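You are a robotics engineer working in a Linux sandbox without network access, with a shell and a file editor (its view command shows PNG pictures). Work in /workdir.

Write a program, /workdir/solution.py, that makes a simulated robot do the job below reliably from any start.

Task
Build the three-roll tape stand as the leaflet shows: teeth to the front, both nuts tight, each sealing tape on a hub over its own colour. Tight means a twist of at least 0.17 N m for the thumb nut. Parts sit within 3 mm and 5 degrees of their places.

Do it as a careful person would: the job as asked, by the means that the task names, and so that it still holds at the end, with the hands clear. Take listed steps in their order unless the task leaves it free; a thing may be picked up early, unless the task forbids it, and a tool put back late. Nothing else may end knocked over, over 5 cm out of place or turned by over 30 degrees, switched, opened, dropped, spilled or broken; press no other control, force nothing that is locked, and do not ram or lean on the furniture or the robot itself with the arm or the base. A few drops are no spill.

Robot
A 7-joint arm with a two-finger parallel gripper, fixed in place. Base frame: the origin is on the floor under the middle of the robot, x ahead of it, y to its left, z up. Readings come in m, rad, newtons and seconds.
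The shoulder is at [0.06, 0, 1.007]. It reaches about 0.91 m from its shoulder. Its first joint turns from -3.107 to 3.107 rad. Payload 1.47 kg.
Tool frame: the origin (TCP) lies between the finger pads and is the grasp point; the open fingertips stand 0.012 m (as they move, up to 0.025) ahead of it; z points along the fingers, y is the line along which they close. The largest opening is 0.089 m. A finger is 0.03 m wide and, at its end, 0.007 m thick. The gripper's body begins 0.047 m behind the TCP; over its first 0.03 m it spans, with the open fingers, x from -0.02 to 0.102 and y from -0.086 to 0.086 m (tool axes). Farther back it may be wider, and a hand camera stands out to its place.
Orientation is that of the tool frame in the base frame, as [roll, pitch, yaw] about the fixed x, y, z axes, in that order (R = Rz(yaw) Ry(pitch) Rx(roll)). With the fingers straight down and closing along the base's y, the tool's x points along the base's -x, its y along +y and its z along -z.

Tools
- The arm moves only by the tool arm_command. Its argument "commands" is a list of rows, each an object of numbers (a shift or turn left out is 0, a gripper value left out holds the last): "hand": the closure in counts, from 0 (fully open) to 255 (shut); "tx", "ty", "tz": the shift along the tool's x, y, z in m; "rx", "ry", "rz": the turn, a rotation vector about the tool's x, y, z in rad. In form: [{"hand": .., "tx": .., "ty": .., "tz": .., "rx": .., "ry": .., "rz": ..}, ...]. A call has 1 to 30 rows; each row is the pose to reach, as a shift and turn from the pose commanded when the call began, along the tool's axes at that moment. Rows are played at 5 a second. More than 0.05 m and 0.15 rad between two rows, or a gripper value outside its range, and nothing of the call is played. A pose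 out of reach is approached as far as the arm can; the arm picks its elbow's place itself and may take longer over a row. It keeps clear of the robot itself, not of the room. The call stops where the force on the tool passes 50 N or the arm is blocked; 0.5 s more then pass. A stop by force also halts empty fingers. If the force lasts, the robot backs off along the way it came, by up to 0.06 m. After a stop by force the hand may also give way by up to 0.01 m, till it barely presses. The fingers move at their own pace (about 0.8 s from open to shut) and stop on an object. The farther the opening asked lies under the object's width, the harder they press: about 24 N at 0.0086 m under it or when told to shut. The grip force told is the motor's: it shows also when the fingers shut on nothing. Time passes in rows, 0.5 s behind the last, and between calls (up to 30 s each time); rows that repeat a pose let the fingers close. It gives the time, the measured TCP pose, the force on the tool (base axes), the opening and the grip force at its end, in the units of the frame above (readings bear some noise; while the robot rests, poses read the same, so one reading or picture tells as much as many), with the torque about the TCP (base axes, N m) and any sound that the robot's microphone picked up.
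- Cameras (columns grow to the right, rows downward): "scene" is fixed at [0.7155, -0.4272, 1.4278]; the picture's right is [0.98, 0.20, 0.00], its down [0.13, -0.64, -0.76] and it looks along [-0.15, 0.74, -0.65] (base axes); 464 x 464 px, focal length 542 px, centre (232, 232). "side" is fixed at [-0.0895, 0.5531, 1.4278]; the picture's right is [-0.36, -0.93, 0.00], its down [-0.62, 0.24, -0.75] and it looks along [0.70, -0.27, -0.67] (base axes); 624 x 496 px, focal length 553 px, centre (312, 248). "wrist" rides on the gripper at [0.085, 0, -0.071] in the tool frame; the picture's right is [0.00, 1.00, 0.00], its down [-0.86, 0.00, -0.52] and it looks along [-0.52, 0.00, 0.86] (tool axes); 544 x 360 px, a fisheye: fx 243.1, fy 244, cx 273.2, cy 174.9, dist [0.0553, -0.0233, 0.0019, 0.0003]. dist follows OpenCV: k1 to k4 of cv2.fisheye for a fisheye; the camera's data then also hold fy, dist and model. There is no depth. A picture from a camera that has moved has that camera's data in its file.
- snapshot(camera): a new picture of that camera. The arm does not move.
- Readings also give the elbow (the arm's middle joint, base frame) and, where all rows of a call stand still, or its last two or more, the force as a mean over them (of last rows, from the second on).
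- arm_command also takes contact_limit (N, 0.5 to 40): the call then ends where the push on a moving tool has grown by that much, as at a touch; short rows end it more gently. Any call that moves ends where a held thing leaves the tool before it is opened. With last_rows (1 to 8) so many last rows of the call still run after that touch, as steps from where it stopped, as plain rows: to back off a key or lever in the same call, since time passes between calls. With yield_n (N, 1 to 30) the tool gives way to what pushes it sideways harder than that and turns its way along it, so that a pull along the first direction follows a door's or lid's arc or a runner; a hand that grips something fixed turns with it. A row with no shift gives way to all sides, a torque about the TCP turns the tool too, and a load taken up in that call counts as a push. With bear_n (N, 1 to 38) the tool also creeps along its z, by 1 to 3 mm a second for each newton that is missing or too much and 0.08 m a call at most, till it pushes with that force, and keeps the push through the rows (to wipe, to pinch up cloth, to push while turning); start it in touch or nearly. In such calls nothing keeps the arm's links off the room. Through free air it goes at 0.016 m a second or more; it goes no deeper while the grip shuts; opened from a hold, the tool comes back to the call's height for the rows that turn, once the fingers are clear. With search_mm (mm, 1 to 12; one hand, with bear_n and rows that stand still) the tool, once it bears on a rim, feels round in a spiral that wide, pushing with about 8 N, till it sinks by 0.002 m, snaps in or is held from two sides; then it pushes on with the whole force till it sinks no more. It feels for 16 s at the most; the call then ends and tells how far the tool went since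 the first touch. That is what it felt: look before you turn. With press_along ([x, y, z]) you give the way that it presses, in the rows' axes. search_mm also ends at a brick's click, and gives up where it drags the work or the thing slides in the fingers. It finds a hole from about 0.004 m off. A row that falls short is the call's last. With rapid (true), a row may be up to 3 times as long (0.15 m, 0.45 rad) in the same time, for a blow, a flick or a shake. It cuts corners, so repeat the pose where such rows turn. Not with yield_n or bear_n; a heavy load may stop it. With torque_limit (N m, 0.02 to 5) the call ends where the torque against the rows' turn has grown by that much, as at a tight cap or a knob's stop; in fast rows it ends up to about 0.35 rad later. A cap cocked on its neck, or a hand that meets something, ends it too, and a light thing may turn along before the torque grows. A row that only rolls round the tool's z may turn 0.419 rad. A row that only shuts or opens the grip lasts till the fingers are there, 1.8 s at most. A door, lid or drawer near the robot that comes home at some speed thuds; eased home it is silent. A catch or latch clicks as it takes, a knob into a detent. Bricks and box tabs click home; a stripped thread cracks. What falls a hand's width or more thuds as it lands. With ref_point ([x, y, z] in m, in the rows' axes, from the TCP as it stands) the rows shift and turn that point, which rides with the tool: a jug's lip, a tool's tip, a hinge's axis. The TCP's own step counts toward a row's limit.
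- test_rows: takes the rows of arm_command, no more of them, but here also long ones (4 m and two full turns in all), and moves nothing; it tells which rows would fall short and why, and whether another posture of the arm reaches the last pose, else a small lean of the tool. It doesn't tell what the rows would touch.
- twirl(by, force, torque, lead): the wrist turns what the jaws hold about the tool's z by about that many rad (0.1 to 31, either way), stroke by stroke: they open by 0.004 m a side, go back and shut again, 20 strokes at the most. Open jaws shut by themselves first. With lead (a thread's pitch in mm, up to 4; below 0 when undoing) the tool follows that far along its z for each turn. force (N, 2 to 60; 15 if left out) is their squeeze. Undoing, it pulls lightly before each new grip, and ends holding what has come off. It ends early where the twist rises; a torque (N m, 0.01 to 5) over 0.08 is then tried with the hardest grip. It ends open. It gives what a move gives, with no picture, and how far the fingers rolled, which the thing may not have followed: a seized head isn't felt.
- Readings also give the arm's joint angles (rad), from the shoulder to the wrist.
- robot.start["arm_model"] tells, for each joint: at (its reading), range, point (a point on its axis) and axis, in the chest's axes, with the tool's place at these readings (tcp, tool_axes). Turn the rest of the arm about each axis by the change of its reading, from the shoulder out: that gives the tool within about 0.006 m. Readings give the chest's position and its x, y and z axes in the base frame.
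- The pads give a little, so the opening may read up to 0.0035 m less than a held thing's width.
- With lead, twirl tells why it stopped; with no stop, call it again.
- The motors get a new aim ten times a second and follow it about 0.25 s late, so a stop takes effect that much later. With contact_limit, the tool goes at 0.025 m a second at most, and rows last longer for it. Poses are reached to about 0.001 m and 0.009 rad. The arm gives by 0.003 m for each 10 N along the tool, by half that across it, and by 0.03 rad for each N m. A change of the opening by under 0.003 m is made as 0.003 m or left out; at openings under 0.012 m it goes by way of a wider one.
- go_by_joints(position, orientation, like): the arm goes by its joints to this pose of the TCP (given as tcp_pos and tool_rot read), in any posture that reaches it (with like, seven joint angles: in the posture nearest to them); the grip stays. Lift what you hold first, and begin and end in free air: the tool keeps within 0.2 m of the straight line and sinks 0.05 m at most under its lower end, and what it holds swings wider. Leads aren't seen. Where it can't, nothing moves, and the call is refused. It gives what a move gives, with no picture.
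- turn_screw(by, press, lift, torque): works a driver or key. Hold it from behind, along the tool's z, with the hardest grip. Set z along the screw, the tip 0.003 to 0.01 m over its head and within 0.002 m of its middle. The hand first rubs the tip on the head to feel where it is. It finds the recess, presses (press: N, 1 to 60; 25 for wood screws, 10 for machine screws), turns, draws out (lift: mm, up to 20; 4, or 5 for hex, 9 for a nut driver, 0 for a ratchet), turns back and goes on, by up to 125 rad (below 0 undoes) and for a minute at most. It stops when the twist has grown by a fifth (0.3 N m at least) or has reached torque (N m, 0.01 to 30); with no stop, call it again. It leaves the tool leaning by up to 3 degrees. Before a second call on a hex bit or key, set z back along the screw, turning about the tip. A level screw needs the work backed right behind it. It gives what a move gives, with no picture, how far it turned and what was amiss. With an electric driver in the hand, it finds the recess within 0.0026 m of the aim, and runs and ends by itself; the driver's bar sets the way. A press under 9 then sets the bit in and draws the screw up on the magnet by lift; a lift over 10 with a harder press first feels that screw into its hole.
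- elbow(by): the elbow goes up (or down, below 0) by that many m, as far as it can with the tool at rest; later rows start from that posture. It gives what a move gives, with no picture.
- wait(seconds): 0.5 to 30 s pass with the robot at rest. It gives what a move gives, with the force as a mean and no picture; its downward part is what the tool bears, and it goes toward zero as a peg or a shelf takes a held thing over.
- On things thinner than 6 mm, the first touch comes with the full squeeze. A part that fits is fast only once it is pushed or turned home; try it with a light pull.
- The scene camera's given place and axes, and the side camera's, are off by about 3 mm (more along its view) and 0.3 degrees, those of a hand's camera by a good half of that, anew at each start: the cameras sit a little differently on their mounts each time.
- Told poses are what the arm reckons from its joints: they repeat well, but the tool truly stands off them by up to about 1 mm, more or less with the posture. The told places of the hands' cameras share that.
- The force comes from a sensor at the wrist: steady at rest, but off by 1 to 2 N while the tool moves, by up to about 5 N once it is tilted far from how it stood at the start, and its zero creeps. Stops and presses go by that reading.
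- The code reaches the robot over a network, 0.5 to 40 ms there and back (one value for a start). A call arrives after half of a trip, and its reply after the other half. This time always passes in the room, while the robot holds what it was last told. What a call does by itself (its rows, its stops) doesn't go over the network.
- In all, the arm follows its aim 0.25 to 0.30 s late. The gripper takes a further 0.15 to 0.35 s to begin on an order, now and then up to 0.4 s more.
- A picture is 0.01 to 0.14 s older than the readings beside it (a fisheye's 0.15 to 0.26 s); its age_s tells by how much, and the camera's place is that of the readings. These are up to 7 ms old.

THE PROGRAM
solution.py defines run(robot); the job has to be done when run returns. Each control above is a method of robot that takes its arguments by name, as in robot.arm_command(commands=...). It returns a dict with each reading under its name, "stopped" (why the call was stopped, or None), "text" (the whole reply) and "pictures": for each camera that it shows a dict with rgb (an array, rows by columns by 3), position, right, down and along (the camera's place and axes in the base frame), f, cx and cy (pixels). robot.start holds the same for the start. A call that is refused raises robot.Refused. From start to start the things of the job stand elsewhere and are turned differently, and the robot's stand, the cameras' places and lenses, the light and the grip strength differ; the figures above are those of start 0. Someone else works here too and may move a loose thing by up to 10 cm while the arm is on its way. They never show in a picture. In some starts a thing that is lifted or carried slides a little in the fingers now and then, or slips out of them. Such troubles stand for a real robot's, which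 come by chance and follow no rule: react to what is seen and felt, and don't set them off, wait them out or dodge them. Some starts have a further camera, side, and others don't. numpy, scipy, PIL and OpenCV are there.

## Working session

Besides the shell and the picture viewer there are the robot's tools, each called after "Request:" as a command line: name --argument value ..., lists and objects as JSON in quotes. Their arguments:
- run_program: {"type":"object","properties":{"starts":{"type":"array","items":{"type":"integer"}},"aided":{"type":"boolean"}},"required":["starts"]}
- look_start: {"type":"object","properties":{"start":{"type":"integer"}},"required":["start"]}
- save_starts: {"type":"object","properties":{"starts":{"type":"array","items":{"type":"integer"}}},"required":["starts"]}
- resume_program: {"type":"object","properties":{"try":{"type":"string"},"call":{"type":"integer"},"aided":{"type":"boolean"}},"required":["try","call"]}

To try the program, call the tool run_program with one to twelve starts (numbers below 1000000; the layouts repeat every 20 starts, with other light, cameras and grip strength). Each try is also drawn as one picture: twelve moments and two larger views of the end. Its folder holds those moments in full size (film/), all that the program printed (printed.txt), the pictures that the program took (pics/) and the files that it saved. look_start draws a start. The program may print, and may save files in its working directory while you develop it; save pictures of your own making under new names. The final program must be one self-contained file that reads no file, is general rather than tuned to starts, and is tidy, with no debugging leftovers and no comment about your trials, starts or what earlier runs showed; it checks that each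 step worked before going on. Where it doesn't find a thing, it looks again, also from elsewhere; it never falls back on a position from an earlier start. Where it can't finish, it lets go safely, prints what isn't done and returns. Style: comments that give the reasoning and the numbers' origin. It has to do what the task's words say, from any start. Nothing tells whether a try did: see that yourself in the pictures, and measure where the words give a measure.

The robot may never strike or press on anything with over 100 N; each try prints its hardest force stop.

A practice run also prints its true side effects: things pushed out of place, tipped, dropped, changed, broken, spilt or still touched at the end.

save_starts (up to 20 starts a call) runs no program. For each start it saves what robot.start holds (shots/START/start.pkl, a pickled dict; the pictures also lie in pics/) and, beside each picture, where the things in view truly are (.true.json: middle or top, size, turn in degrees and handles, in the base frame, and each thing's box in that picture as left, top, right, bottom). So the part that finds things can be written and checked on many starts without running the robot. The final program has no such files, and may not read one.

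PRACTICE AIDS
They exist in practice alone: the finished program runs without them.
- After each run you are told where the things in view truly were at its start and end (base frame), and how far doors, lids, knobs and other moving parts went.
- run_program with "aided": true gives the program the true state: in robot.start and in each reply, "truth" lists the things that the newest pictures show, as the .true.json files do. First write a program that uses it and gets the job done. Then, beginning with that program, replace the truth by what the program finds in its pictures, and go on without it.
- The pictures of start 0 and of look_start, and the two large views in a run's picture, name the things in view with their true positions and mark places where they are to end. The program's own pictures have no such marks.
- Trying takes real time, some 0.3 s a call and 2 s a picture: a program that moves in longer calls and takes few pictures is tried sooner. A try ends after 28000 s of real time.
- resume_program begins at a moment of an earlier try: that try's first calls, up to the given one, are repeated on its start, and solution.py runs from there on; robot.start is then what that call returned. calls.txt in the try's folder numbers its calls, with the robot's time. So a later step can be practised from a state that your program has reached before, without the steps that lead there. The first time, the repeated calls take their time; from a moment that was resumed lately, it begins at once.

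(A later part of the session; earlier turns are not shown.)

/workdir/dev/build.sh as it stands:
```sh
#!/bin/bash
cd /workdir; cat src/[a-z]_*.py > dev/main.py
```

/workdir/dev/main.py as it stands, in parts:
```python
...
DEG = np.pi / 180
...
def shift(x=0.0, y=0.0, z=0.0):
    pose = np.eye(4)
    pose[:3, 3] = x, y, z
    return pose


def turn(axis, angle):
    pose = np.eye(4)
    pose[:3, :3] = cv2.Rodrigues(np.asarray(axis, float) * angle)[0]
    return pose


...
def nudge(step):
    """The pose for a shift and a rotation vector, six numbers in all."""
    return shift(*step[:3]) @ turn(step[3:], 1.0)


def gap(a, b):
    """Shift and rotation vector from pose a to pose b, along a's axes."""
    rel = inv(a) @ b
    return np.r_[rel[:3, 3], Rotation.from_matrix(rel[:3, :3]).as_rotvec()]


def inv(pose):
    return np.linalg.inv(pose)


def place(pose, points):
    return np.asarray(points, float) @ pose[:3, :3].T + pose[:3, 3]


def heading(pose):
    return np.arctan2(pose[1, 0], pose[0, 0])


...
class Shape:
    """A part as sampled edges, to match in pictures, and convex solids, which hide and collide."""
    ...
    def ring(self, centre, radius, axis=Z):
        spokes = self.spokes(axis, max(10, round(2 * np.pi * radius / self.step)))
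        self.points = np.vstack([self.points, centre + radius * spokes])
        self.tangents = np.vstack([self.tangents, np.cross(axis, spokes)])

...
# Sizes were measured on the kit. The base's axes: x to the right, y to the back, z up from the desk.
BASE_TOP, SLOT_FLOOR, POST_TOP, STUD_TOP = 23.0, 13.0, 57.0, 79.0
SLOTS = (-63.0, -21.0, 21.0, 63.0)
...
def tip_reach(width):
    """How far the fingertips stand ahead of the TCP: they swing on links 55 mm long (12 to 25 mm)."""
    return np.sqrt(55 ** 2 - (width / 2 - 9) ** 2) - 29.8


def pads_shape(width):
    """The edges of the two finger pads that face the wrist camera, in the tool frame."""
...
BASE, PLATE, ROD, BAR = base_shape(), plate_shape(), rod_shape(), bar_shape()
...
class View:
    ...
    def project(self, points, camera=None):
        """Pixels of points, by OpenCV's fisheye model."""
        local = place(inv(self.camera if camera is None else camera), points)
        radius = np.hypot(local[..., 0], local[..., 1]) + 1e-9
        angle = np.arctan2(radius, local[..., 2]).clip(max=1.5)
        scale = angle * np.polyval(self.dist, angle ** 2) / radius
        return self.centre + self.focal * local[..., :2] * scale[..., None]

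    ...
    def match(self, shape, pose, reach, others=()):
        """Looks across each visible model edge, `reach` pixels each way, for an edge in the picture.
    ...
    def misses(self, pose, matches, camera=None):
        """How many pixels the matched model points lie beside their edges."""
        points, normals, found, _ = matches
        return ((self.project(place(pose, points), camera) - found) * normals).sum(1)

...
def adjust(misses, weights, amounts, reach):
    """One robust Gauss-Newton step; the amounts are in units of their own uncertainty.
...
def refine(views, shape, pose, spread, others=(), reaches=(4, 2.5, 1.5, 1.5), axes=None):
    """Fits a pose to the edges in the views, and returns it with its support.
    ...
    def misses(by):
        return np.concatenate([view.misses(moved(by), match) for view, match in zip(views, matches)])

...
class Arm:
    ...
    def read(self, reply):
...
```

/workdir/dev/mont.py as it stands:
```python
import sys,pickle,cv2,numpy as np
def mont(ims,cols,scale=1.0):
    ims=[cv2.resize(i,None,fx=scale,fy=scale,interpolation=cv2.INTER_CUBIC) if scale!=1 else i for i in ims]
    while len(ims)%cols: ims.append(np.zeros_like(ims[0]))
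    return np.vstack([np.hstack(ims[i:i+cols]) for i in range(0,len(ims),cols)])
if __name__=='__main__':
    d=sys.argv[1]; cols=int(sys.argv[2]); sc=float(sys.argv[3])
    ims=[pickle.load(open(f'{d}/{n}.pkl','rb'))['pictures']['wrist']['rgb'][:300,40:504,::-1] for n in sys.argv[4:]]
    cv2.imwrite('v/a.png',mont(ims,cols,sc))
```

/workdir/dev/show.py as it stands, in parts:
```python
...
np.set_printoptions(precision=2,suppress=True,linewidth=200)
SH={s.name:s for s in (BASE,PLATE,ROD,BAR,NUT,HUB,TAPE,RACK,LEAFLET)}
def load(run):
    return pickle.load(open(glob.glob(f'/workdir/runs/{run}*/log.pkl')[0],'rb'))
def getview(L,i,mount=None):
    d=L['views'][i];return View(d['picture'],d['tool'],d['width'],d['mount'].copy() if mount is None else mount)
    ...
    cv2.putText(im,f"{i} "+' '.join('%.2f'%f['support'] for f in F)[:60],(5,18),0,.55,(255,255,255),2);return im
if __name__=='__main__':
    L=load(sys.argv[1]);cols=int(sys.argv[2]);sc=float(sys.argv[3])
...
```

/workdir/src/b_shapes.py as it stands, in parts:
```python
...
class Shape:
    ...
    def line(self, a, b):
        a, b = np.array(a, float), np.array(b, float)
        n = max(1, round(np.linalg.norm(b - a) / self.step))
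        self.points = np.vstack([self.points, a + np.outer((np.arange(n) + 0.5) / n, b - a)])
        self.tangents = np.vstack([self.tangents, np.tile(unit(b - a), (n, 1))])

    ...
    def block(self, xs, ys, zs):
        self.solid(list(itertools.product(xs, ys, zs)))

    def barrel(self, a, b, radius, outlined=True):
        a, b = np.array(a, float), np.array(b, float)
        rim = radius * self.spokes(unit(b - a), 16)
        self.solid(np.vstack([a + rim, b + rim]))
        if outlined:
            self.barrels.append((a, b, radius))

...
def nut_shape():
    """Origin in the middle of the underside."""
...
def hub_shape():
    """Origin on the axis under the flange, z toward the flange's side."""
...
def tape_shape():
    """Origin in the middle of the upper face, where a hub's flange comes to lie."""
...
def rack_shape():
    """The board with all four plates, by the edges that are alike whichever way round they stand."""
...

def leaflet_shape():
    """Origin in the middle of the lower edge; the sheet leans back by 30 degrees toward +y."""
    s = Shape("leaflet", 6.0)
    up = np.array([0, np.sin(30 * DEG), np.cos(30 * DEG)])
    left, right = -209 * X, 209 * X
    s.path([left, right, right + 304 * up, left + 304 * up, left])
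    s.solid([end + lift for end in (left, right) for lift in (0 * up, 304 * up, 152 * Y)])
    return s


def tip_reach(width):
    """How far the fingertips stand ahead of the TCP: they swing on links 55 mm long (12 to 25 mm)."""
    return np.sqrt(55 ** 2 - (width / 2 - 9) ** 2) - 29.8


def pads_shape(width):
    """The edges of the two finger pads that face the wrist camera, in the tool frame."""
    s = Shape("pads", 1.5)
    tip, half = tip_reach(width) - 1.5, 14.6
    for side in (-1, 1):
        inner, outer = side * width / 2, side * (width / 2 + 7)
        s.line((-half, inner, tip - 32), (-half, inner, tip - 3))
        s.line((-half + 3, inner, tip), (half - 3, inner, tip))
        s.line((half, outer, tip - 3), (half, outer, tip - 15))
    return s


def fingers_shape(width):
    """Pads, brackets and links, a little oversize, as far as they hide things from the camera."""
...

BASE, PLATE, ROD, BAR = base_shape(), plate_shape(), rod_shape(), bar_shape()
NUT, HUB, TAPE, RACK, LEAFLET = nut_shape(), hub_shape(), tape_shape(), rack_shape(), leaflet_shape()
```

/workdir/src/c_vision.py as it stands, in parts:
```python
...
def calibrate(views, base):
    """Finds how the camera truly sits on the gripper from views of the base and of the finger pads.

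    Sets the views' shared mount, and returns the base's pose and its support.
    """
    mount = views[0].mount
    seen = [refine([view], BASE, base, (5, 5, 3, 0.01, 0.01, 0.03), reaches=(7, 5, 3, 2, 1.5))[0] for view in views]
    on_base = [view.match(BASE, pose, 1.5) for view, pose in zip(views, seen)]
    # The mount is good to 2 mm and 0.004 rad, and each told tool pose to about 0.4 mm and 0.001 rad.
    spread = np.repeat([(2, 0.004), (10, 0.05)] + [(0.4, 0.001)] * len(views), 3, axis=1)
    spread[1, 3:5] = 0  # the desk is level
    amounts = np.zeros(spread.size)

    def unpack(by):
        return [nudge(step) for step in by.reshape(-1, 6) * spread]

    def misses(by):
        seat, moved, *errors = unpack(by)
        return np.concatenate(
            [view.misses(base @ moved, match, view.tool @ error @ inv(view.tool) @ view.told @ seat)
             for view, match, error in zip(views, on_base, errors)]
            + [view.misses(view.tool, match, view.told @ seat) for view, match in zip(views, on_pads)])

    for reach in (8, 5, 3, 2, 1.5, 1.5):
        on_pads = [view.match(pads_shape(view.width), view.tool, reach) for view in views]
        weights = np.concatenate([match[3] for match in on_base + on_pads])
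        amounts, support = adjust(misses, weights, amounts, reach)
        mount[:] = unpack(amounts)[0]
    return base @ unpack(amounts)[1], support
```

Request:
run_program --starts '[6,13,16,18]' --aided true

```text
start 6: the program ran to its end; ended at 76 s after 69 calls; force stops 0; side effects: none; picture: runs/009_start6/film.png
truly, at the start (base frame, m): tape stand base middle [0.519, 0.275, 0.769], turned -41.0 degrees; cheek plate middle [0.355, 0.523, 0.764], turned -48.0 degrees; cheek plate middle [0.379, 0.496, 0.764], turned -48.0 degrees; cheek plate middle [0.403, 0.469, 0.764], turned 132.0 degrees; cheek plate middle [0.427, 0.443, 0.764], turned -48.0 degrees; sealing tape middle [0.647, 0.043, 0.767], turned -44.0 degrees; roll hub middle [0.531, 0.029, 0.756], turned -44.0 degrees; sealing tape middle [0.709, 0.109, 0.767], turned -44.0 degrees; roll hub middle [0.593, 0.094, 0.756], turned -44.0 degrees; sealing tape middle [0.585, -0.022, 0.767], turned -44.0 degrees; roll hub middle [0.655, 0.16, 0.756], turned -44.0 degrees; guide rod middle [0.261, 0.36, 0.75], turned -73.0 degrees; tear bar middle [0.214, 0.345, 0.754], turned -73.0 degrees; thumb nut middle [0.332, 0.231, 0.737], turned -29.0 degrees; thumb nut middle [0.446, 0.166, 0.737], turned 9.0 degrees; roll holder middle [0.626, 0.063, 0.742], turned -44.0 degrees
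truly, at the end (base frame, m): tape stand base middle [0.519, 0.275, 0.769], turned -41.0 degrees; cheek plate middle [0.355, 0.523, 0.764], turned -48.0 degrees; cheek plate middle [0.379, 0.496, 0.764], turned -48.0 degrees; cheek plate middle [0.403, 0.469, 0.764], turned 132.0 degrees; cheek plate middle [0.427, 0.443, 0.764], turned -48.0 degrees; sealing tape middle [0.647, 0.043, 0.767], turned -44.0 degrees; roll hub middle [0.531, 0.029, 0.756], turned -44.0 degrees; sealing tape middle [0.709, 0.109, 0.767], turned -44.0 degrees; roll hub middle [0.593, 0.094, 0.756], turned -44.0 degrees; sealing tape middle [0.585, -0.022, 0.767], turned -44.0 degrees; roll hub middle [0.655, 0.16, 0.756], turned -44.0 degrees; guide rod middle [0.261, 0.36, 0.75], turned -73.0 degrees; tear bar middle [0.214, 0.345, 0.754], turned -73.0 degrees; thumb nut middle [0.332, 0.231, 0.737], turned -29.0 degrees; thumb nut middle [0.446, 0.166, 0.737], turned 9.0 degrees; roll holder middle [0.626, 0.063, 0.742], turned -44.0 degrees
[519.47 275.03 731.27] -40.92242928544343 0.7953257777301989 [ 1.72  0.53 -1.42  1.22  4.78  0.54]
floor [41.5  0.3 41.4  2.8 41.4  4.8] 34.9 24.547010037351637
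top [49.3  0.7 49.2  2.6 49.2  4.7] 35.3 24.515536451369055
desk [25.4  0.8 25.4  2.9 25.4  4.8] 34.9 24.547010037351637
stud [104.3   0.7 104.2   2.7 104.1   4.5] 34.9 24.547010037351637

start 13: the program ran to its end; ended at 77 s after 72 calls; force stops 0; side effects: none; picture: runs/009_start13/film.png
truly, at the start (base frame, m): tape stand base middle [0.543, 0.347, 0.769], turned 44.0 degrees; cheek plate middle [0.307, 0.552, 0.764], turned -20.0 degrees; cheek plate middle [0.341, 0.54, 0.764], turned -20.0 degrees; cheek plate middle [0.374, 0.528, 0.764], turned 160.0 degrees; cheek plate middle [0.408, 0.516, 0.764], turned -20.0 degrees; sealing tape middle [0.686, 0.097, 0.767], turned -48.0 degrees; roll hub middle [0.569, 0.091, 0.756], turned -48.0 degrees; sealing tape middle [0.752, 0.157, 0.767], turned -48.0 degrees; roll hub middle [0.636, 0.151, 0.756], turned -48.0 degrees; sealing tape middle [0.619, 0.036, 0.767], turned -48.0 degrees; roll hub middle [0.702, 0.212, 0.756], turned -48.0 degrees; guide rod middle [0.226, 0.454, 0.75], turned -42.0 degrees; tear bar middle [0.193, 0.417, 0.754], turned -42.0 degrees; thumb nut middle [0.349, 0.35, 0.737], turned 171.0 degrees; thumb nut middle [0.436, 0.247, 0.737], turned 105.0 degrees; roll holder middle [0.667, 0.117, 0.742], turned -48.0 degrees
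truly, at the end (base frame, m): tape stand base middle [0.543, 0.347, 0.769], turned 44.0 degrees; cheek plate middle [0.307, 0.552, 0.764], turned -20.0 degrees; cheek plate middle [0.341, 0.54, 0.764], turned -20.0 degrees; cheek plate middle [0.374, 0.528, 0.764], turned 160.0 degrees; cheek plate middle [0.408, 0.516, 0.764], turned -20.0 degrees; sealing tape middle [0.686, 0.097, 0.767], turned -48.0 degrees; roll hub middle [0.569, 0.091, 0.756], turned -48.0 degrees; sealing tape middle [0.752, 0.157, 0.767], turned -48.0 degrees; roll hub middle [0.636, 0.151, 0.756], turned -48.0 degrees; sealing tape middle [0.619, 0.036, 0.767], turned -48.0 degrees; roll hub middle [0.702, 0.212, 0.756], turned -48.0 degrees; guide rod middle [0.226, 0.454, 0.75], turned -42.0 degrees; tear bar middle [0.193, 0.417, 0.754], turned -42.0 degrees; thumb nut middle [0.349, 0.35, 0.737], turned 171.0 degrees; thumb nut middle [0.436, 0.247, 0.737], turned 105.0 degrees; tape stand leaflet middle [0.751, 0.52, 0.863], turned -43.0 degrees
[542.88 347.73 729.5 ] 43.66987713427438 0.7836661000796592 [ 0.75 -0.57  1.62  0.51  2.93 -3.56]
floor [40.6  0.3 40.6  2.5 40.6  4. ] 35.2 24.52347558836787
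top [48.5  1.  48.5  2.5 48.5  3.7] 34.8 24.554760601073387
desk [24.6  0.4 24.6  2.4 24.5  4.2] 35.2 24.52347558836787
stud [103.2   0.6 103.2   2.4 103.1   3.2] 35.2 24.52347558836787

start 16: the program ran to its end; ended at 75 s after 70 calls; force stops 0; side effects: none; picture: runs/009_start16/film.png
truly, at the start (base frame, m): tape stand base middle [0.431, 0.325, 0.769], turned -39.0 degrees; cheek plate middle [0.305, 0.564, 0.764], turned -45.0 degrees; cheek plate middle [0.33, 0.539, 0.764], turned -45.0 degrees; cheek plate middle [0.356, 0.513, 0.764], turned 135.0 degrees; cheek plate middle [0.381, 0.488, 0.764], turned -45.0 degrees; sealing tape middle [0.626, 0.089, 0.767], turned -43.0 degrees; roll hub middle [0.511, 0.073, 0.756], turned -43.0 degrees; sealing tape middle [0.687, 0.155, 0.767], turned -43.0 degrees; roll hub middle [0.572, 0.139, 0.756], turned -43.0 degrees; sealing tape middle [0.565, 0.022, 0.767], turned -43.0 degrees; roll hub middle [0.633, 0.205, 0.756], turned -43.0 degrees; guide rod middle [0.204, 0.437, 0.75], turned -51.0 degrees; tear bar middle [0.166, 0.406, 0.754], turned -51.0 degrees; thumb nut middle [0.29, 0.244, 0.737], turned -136.0 degrees; thumb nut middle [0.41, 0.13, 0.737], turned 34.0 degrees; roll holder middle [0.606, 0.107, 0.742], turned -43.0 degrees
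truly, at the end (base frame, m): tape stand base middle [0.431, 0.325, 0.769], turned -39.0 degrees; cheek plate middle [0.305, 0.564, 0.764], turned -45.0 degrees; cheek plate middle [0.33, 0.539, 0.764], turned -45.0 degrees; cheek plate middle [0.356, 0.513, 0.764], turned 135.0 degrees; cheek plate middle [0.381, 0.488, 0.764], turned -45.0 degrees; sealing tape middle [0.626, 0.089, 0.767], turned -43.0 degrees; roll hub middle [0.511, 0.073, 0.756], turned -43.0 degrees; sealing tape middle [0.687, 0.155, 0.767], turned -43.0 degrees; roll hub middle [0.572, 0.139, 0.756], turned -43.0 degrees; sealing tape middle [0.565, 0.022, 0.767], turned -43.0 degrees; roll hub middle [0.633, 0.205, 0.756], turned -43.0 degrees; guide rod middle [0.204, 0.437, 0.75], turned -51.0 degrees; tear bar middle [0.166, 0.406, 0.754], turned -51.0 degrees; thumb nut middle [0.29, 0.244, 0.737], turned -136.0 degrees; thumb nut middle [0.41, 0.13, 0.737], turned 34.0 degrees; roll holder middle [0.606, 0.107, 0.742], turned -43.0 degrees
[431.41 325.23 730.24] -38.76758399867448 0.7467502289470813 [ 1.5   2.14 -1.    2.79  2.92 -1.  ]
floor [41.3  0.1 41.2  2.4 41.2  4.6] 34.8 24.554760601073387
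top [49.1 -0.1 49.   2.2 49.   3.9] 34.8 24.554760601073387
desk [32.8  0.  32.2  0.6 31.1  1.3] 34.8 24.554760601073387
stud [103.8   0.4 103.7   2.5 103.6   4.6] 35.2 24.52347558836787

start 18: the program ran to its end; ended at 73 s after 69 calls; force stops 0; side effects: none; picture: runs/009_start18/film.png
truly, at the start (base frame, m): tape stand base middle [0.503, -0.195, 0.769], turned 29.0 degrees; cheek plate middle [0.518, 0.127, 0.764], turned -79.0 degrees; cheek plate middle [0.525, 0.091, 0.764], turned -79.0 degrees; cheek plate middle [0.532, 0.056, 0.764], turned 101.0 degrees; cheek plate middle [0.539, 0.021, 0.764], turned -79.0 degrees; sealing tape middle [0.439, -0.478, 0.767], turned -85.0 degrees; roll hub middle [0.342, -0.412, 0.756], turned -85.0 degrees; sealing tape middle [0.528, -0.469, 0.767], turned -85.0 degrees; roll hub middle [0.432, -0.404, 0.756], turned -85.0 degrees; sealing tape middle [0.349, -0.486, 0.767], turned -85.0 degrees; roll hub middle [0.522, -0.396, 0.756], turned -85.0 degrees; guide rod middle [0.379, 0.098, 0.75], turned -95.0 degrees; tear bar middle [0.33, 0.103, 0.754], turned -95.0 degrees; thumb nut middle [0.292, -0.216, 0.737], turned -66.0 degrees; thumb nut middle [0.322, -0.162, 0.737], turned -59.0 degrees; roll holder middle [0.436, -0.45, 0.742], turned -85.0 degrees
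truly, at the end (base frame, m): tape stand base middle [0.503, -0.195, 0.769], turned 29.0 degrees; cheek plate middle [0.518, 0.127, 0.764], turned -79.0 degrees; cheek plate middle [0.525, 0.091, 0.764], turned -79.0 degrees; cheek plate middle [0.532, 0.056, 0.764], turned 101.0 degrees; cheek plate middle [0.539, 0.021, 0.764], turned -79.0 degrees; sealing tape middle [0.439, -0.478, 0.767], turned -85.0 degrees; roll hub middle [0.342, -0.412, 0.756], turned -85.0 degrees; sealing tape middle [0.528, -0.469, 0.767], turned -85.0 degrees; roll hub middle [0.432, -0.404, 0.756], turned -85.0 degrees; sealing tape middle [0.349, -0.486, 0.767], turned -85.0 degrees; roll hub middle [0.522, -0.396, 0.756], turned -85.0 degrees; guide rod middle [0.379, 0.098, 0.75], turned -95.0 degrees; tear bar middle [0.33, 0.103, 0.754], turned -95.0 degrees; thumb nut middle [0.292, -0.216, 0.737], turned -66.0 degrees; thumb nut middle [0.322, -0.162, 0.737], turned -59.0 degrees; tape stand leaflet middle [0.793, -0.277, 0.863], turned -93.0 degrees
[ 503.28 -194.91  729.68] 28.356129833954906 0.8213672231189005 [-1.96  1.31 -1.4  -0.3   0.88  2.28]
floor [40.6  0.4 40.6  2.5 40.6  4.6] 34.8 24.554760601073387
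top [48.6  0.5 48.5  2.4 48.4  4.6] 35.2 24.52347558836787
desk [24.5  0.2 24.5  2.4 24.3  4.3] 35.2 24.52347558836787
stud [103.4   0.8 103.3   2.4 103.3   4.2] 34.8 24.554760601073387
```

View /workdir/runs/009_start16/film.png

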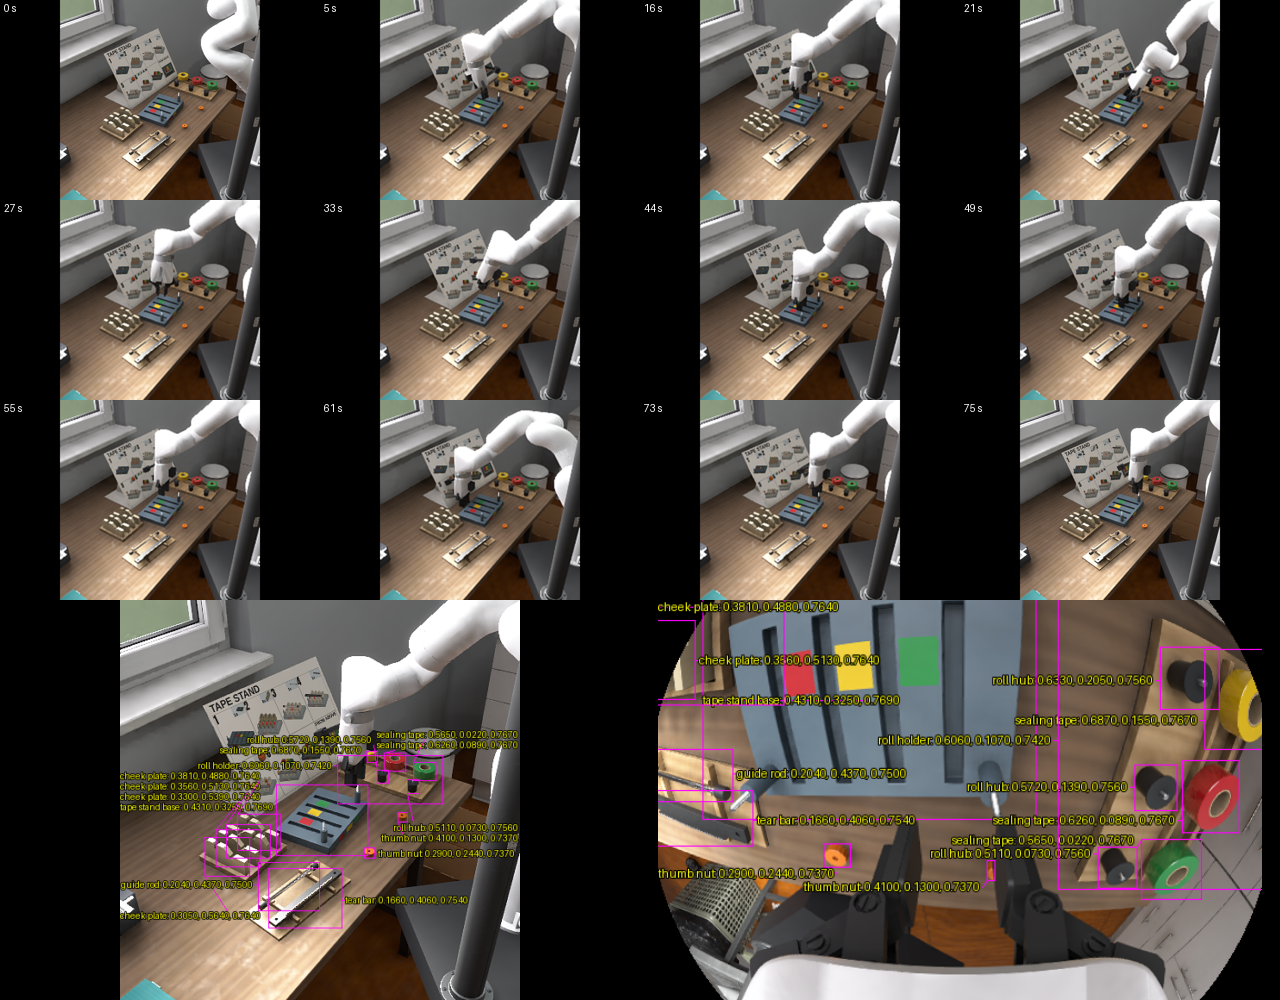

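```bash
cd /workdir && sed -i 's/BASE_TOP, SLOT_FLOOR, POST_TOP, STUD_TOP = 23.0, 13.0, 57.0, 79.0/BASE_TOP, SLOT_FLOOR, POST_TOP, STUD_TOP = 24.0, 16.0, 58.0, 79.0/' src/b_shapes.py && dev/build.sh && cd dev && cat > t5.py <<'E'
from show import *
import main
# per-edge residual statistics after a calibration whose height is pinned by the touches
def cal(views,base,z):
    mount=views[0].mount
    seen=[refine([v],BASE,base,(5,5,3,.01,.01,.03),reaches=(7,5,3,2,1.5))[0] for v in views]
    ob=[v.match(BASE,p,1.5) for v,p in zip(views,seen)]
    spread=np.repeat([(2,.004),(10,.05)]+[(.4,.001)]*len(views),3,axis=1);spread[1,3:5]=0;spread[1,2]=.2
    base=base.copy();base[2,3]=z
    am=np.zeros(spread.size);un=lambda by:[nudge(s) for s in by.reshape(-1,6)*spread]
    def mis(by):
        seat,mv,*er=un(by);return np.concatenate([v.misses(base@mv,m,v.tool@e@inv(v.tool)@v.told@seat) for v,m,e in zip(views,ob,er)])
    for r in (8,5,3,2,1.5,1.5): am,s=adjust(mis,np.concatenate([m[3] for m in ob]),am,r)
    mount[:]=un(am)[0];return seen,am.reshape(-1,6)*spread
if __name__=='__main__':
  rows=[];posts=[]
  for s,dz in ((6,.4),(13,-.4),(16,.2),(18,-.4)):
    L=load(f'009_start{s}');m=np.eye(4);V=[getview(L,i,m) for i in range(6)]
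    seen,am=cal(V,L['base'],730+dz);print(s,(am[:2]*[1,1,1,1e3,1e3,1e3]).round(2).tolist(),'arm err rms',(am[2:].std(0)*[1,1,1,1e3,1e3,1e3]))
    for v in V:
        sh=pads_shape(v.width);P,N,F,W=v.match(sh,v.tool,3.5)
        tip=tip_reach(v.width)-1.5
        for p,n,f,w in zip(P,N,F,W):
            if w<.4:continue
            kind=2 if p[0]>14 and abs(p[1])>v.width/2+1 else 1 if p[2]>tip-.1 else 0
            J=[((v.project(place(v.tool,p+.01*e))-v.project(place(v.tool,p)))@n)/.01 for e in (X,Y*np.sign(p[1]),Z)]
            rows.append([s,v.width,kind,np.sign(p[1]),(f-v.project(place(v.tool,p)))@n,*J])
    o=[]
    for z in np.arange(55,63,1.):
        sh=Shape('p',2.);[sh.ring((x,-50,z),8) for x in (-88,88)]
        o.append(np.mean([np.sum(mm[3]*np.exp(-(v.misses(p,mm)/.8)**2)) for v,p in zip(V,seen) for mm in [v.match(sh,p,1.5)]]))
    print(np.array(o))
  R=np.array(rows)
  for k in range(3):
    for w in (12,25,40,54,70,89):
        r=R[(R[:,2]==k)&(abs(R[:,1]-w)<3)]
        print(k,w,len(r),'dy mm by start',[ (round(np.median(q[:,4]/q[:,6]),2) if len(q) else None) for s in (6,13,16,18) for sd in(-1,1) for q in [r[(r[:,0]==s)&(r[:,3]==sd)]]],'J',np.median(r[:,5:]/r[:,6:7],0).round(2))
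E
python3 t5.py | sed 's/np.float64//g'
```

```text
6 [[1.8, 0.39, -1.64, 0.71, 4.79, 0.41], [0.03, 0.01, 0.04, 0.0, 0.0, 0.08]] arm err rms [0.23 0.17 0.12 0.09 0.17 0.29]
[2.88 3.28 2.92 2.86 2.95 3.01 3.06 2.76]
13 [[0.61, -0.61, 0.53, -0.22, 2.71, 1.14], [0.03, 0.06, -0.02, 0.0, 0.0, -4.7]] arm err rms [0.1  0.08 0.12 0.11 0.19 0.06]
[ 6.51  8.75  8.22  6.67  8.15 10.31  8.58  6.94]
16 [[2.22, 2.12, -1.88, 2.28, 1.16, -0.28], [0.13, -0.0, -0.06, 0.0, 0.0, -0.99]] arm err rms [0.11 0.08 0.1  0.13 0.14 0.23]
[2.61 2.59 2.15 2.14 2.41 2.88 3.44 3.57]
18 [[-2.08, 1.22, -2.29, -1.05, 1.61, -0.19], [0.01, -0.03, -0.04, 0.0, 0.0, 2.57]] arm err rms [0.12 0.08 0.15 0.11 0.09 0.15]
[4.   4.68 6.85 9.07 8.7  7.64 7.   6.17]
0 12 150 dy mm by start [(0.09), (0.09), (0.49), (-0.32), (-0.88), (1.14), (0.05), (0.05)] J [0.06 1.   0.  ]
0 25 147 dy mm by start [(0.7), (-0.41), (-0.38), (0.74), (0.41), (-0.04), (0.18), (0.22)] J [0.13 1.   0.  ]
0 40 142 dy mm by start [(-0.11), (-0.03), (-0.03), (0.16), (-0.57), (0.53), (0.16), (-0.15)] J [0.21 1.   0.  ]
0 54 152 dy mm by start [(-0.17), (-0.06), (0.84), (-0.37), (-0.37), (0.88), (-0.15), (0.1)] J [0.27 1.   0.  ]
0 70 150 dy mm by start [(-0.42), (0.27), (0.78), (-0.53), (0.09), (0.5), (-0.39), (0.36)] J [0.35 1.   0.  ]
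0 89 150 dy mm by start [(0.03), (0.37), (0.3), (-0.26), (0.86), (0.05), (-0.35), (0.79)] J [0.45 1.   0.  ]
1 12 120 dy mm by start [(0.07), (0.08), (0.4), (-0.32), (-0.94), (1.11), (0.11), (0.05)] J [ 0.    1.   -0.06]
1 25 117 dy mm by start [(0.67), (-0.34), (-0.39), (0.79), (0.51), (-0.0), (0.25), (0.11)] J [ 0.    1.   -0.12]
1 40 120 dy mm by start [(0.13), (0.23), (-0.12), (0.11), (-0.31), (0.78), (0.33), (0.03)] J [ 0.    1.   -0.22]
1 54 113 dy mm by start [(-0.13), (0.17), (0.62), (-0.51), (-0.58), (0.88), (-0.11), (0.16)] J [ 0.   1.  -0.3]
1 70 116 dy mm by start [(-0.16), (0.7), (0.9), (-0.37), (-0.16), (0.47), (-0.08), (0.69)] J [ 0.    1.   -0.39]
1 89 120 dy mm by start [(-0.24), (0.26), (0.71), (0.38), (0.55), (0.1), (-0.22), (0.96)] J [ 0.    1.   -0.55]
2 12 63 dy mm by start [(0.15), (0.52), (0.48), (-0.11), (-0.81), (1.23), (0.07), (0.27)] J [ 0.19  1.   -0.  ]
2 25 58 dy mm by start [(0.92), (-0.07), (-0.12), (1.01), (0.51), (0.02), (0.47), (0.57)] J [ 0.29  1.   -0.  ]
2 40 64 dy mm by start [(0.33), (0.34), (0.36), (0.7), (-0.3), (0.75), (0.49), (0.35)] J [ 0.38  1.   -0.  ]
2 54 61 dy mm by start [(0.21), (0.38), (1.43), (0.38), (0.16), (1.42), (0.32), (0.73)] J [ 0.48  1.   -0.  ]
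2 70 58 dy mm by start [(0.06), (1.06), (1.39), (0.2), (0.76), (1.28), (0.21), (1.13)] J [ 0.59  1.   -0.  ]
2 89 64 dy mm by start [(1.19), (1.43), (1.02), (0.39), (1.72), (0.97), (0.57), (1.76)] J [ 0.73  1.   -0.  ]
```

```bash
cd /workdir && python3 - <<'E'
p='src/b_shapes.py';s=open(p).read()
i=s.index('def leaflet_shape');j=s.index('def tip_reach')
s=s[:i]+s[j:]
s=s.replace("NUT, HUB, TAPE, RACK, LEAFLET = nut_shape(), hub_shape(), tape_shape(), rack_shape(), leaflet_shape()","NUT, HUB, TAPE, RACK = nut_shape(), hub_shape(), tape_shape(), rack_shape()")
s=s.replace("24.0, 16.0, 58.0, 79.0","24.0, 16.0, 60.0, 79.0")
s=s.replace('''        inner, outer = side * width / 2, side * (width / 2 + 7)
''','''        inner = side * (width / 2 + 0.1)
''').replace('''        s.line((half, outer, tip - 3), (half, outer, tip - 15))
''','')
s=s.replace('''BASE, PLATE, ROD, BAR = ''','''def hand_shape(width):
    """The fingers, the gripper's body with its camera, and the wrist behind them."""
    s = fingers_shape(width)
    s.block((-20, 102), (-45, 45), (-77, -47))
    s.barrel(-77 * Z, -250 * Z, 42, outlined=False)
    return s


BASE, PLATE, ROD, BAR = ''')
open(p,'w').write(s)
p='src/c_vision.py';s=open(p).read()
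i=s.index('    # The mount is good to');
s=s[:i]+'''    # How far off may be: the mount, the base (the desk is level), and in each view the told
    # pose of the tool and the fingers, which have play along their closing line.
    spread = np.array([(2, 2, 2, 0.004, 0.004, 0.004), (10, 10, 10, 0, 0, 0.05)]
                      + [(0.3, 0.3, 0.3, 0.0005, 0.0005, 0.0005), (0, 0.6, 0, 0, 0, 0)] * len(views))
    amounts = np.zeros(np.count_nonzero(spread))

    def unpack(by):
        steps = spread.copy()
        steps[spread > 0] *= by
        return [nudge(step) for step in steps]

    def misses(by):
        seat, moved, *errors = unpack(by)
        return np.concatenate(
            [view.misses(base @ moved, match, view.tool @ error @ inv(view.tool) @ view.told @ seat)
             for view, match, error in zip(views, on_base, errors[::2])]
            + [view.misses(view.tool @ play, match, view.told @ seat)
               for view, match, play in zip(views, on_pads, errors[1::2])])

    for reach in (8, 5, 3, 2, 1.5, 1.5):
        on_pads = [view.match(pads_shape(view.width), view.tool @ play, reach)
                   for view, play in zip(views, unpack(amounts)[3::2])]
        weights = np.concatenate([match[3] for match in on_base + on_pads])
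        amounts, support = adjust(misses, weights, amounts, reach)
        mount[:] = unpack(amounts)[0]
    return base @ unpack(amounts)[1], support
'''
open(p,'w').write(s)
E
sed -i 's/,RACK,LEAFLET)/,RACK)/' dev/show.py; dev/build.sh; cd dev; cat > t6.py <<'E'
from show import *
import time
for s,dz in (('009_start6',.4),('009_start13',-.4),('009_start16',.2),('009_start18',-.4),('008',-1.9)):
    L=load(s)
    for idx in ((0,1,2,3,4,5),(0,2,4),(1,2,3),(0,1,3,4)):
        m=np.eye(4);V=[getview(L,i,m) for i in idx];t=time.time()
        b0=L.get('base',shift(693,268,730)@turn(Z,157*DEG)).copy();b0[2,3]=730
        b,q=calibrate(V,b0);print(s,idx,gap(np.eye(4),m)*[1,1,1,1e3,1e3,1e3],b[:2,3],'dz %.2f yaw %.2f q %.2f %.1fs'%(b[2,3]-730-dz,heading(b)/DEG,q,time.time()-t))
E
python3 t6.py
```

```text
009_start6 (0, 1, 2, 3, 4, 5) [ 1.65  0.26 -1.76  0.36  5.56 -0.29] [519.53 275.04] dz 0.13 yaw -40.88 q 0.81 0.6s
009_start6 (0, 2, 4) [ 1.83  0.48 -1.83  1.62  5.24 -0.32] [519.36 275.03] dz 0.09 yaw -40.88 q 0.80 0.2s
009_start6 (1, 2, 3) [ 1.67 -0.2  -1.83 -1.04  4.65 -0.06] [519.7  275.24] dz 0.27 yaw -40.89 q 0.82 0.2s
009_start6 (0, 1, 3, 4) [ 1.65  0.36 -1.57  0.46  5.31  0.11] [519.66 275.03] dz -0.01 yaw -40.90 q 0.82 0.3s
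009_start13 (0, 1, 2, 3, 4, 5) [ 0.71 -0.77  0.91 -0.27  2.42 -0.45] [542.89 347.83] dz -0.51 yaw 43.49 q 0.82 0.6s
009_start13 (0, 2, 4) [ 0.77 -0.88  1.08 -0.5   2.12 -0.56] [542.87 347.81] dz -0.70 yaw 43.48 q 0.81 0.2s
009_start13 (1, 2, 3) [ 0.71 -0.57  0.66 -0.17  2.35  0.2 ] [542.8  347.78] dz -0.27 yaw 43.45 q 0.83 0.2s
009_start13 (0, 1, 3, 4) [ 0.67 -0.84  0.98 -0.03  2.32 -0.46] [542.89 347.81] dz -0.60 yaw 43.48 q 0.83 0.3s
009_start16 (0, 1, 2, 3, 4, 5) [ 1.92  2.31 -1.33  3.26  2.35 -1.8 ] [431.49 325.14] dz -0.70 yaw -38.73 q 0.80 0.6s
009_start16 (0, 2, 4) [ 1.92  2.41 -1.28  3.58  2.51 -1.95] [431.56 325.14] dz -0.74 yaw -38.73 q 0.79 0.2s
009_start16 (1, 2, 3) [ 1.93  2.14 -1.41  2.03  1.67 -1.59] [431.37 325.2 ] dz -0.57 yaw -38.73 q 0.82 0.2s
009_start16 (0, 1, 3, 4) [ 2.01  2.33 -1.29  3.41  2.41 -1.67] [431.52 325.19] dz -0.80 yaw -38.75 q 0.80 0.3s
009_start18 (0, 1, 2, 3, 4, 5) [-2.26  1.   -1.93 -1.24  2.35  0.04] [ 503.35 -194.93] dz -0.57 yaw 28.50 q 0.84 0.5s
009_start18 (0, 2, 4) [-2.13  1.24 -1.93 -0.06  1.49  0.56] [ 503.22 -194.93] dz -0.59 yaw 28.46 q 0.83 0.2s
009_start18 (1, 2, 3) [-2.2   0.82 -2.17 -1.03  2.    0.22] [ 503.46 -195.01] dz -0.30 yaw 28.49 q 0.84 0.2s
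009_start18 (0, 1, 3, 4) [-2.2   1.01 -1.8  -1.08  1.93  0.26] [ 503.3  -194.94] dz -0.65 yaw 28.47 q 0.85 0.3s
008 (0, 1, 2, 3, 4, 5) [-0.7   0.44 -0.13  1.81  3.63  2.61] [692.67 267.56] dz -0.19 yaw 157.46 q 0.75 0.6s
008 (0, 2, 4) [-0.67  0.18  0.23  1.    3.47  1.87] [692.78 267.52] dz -0.55 yaw 157.51 q 0.74 0.2s
008 (1, 2, 3) [-0.93  0.41 -0.2   0.8   3.74  1.78] [692.44 267.68] dz -0.04 yaw 157.50 q 0.75 0.2s
008 (0, 1, 3, 4) [-0.64  0.45 -0.15  2.04  3.84  2.19] [692.79 267.41] dz -0.15 yaw 157.48 q 0.74 0.3s
```

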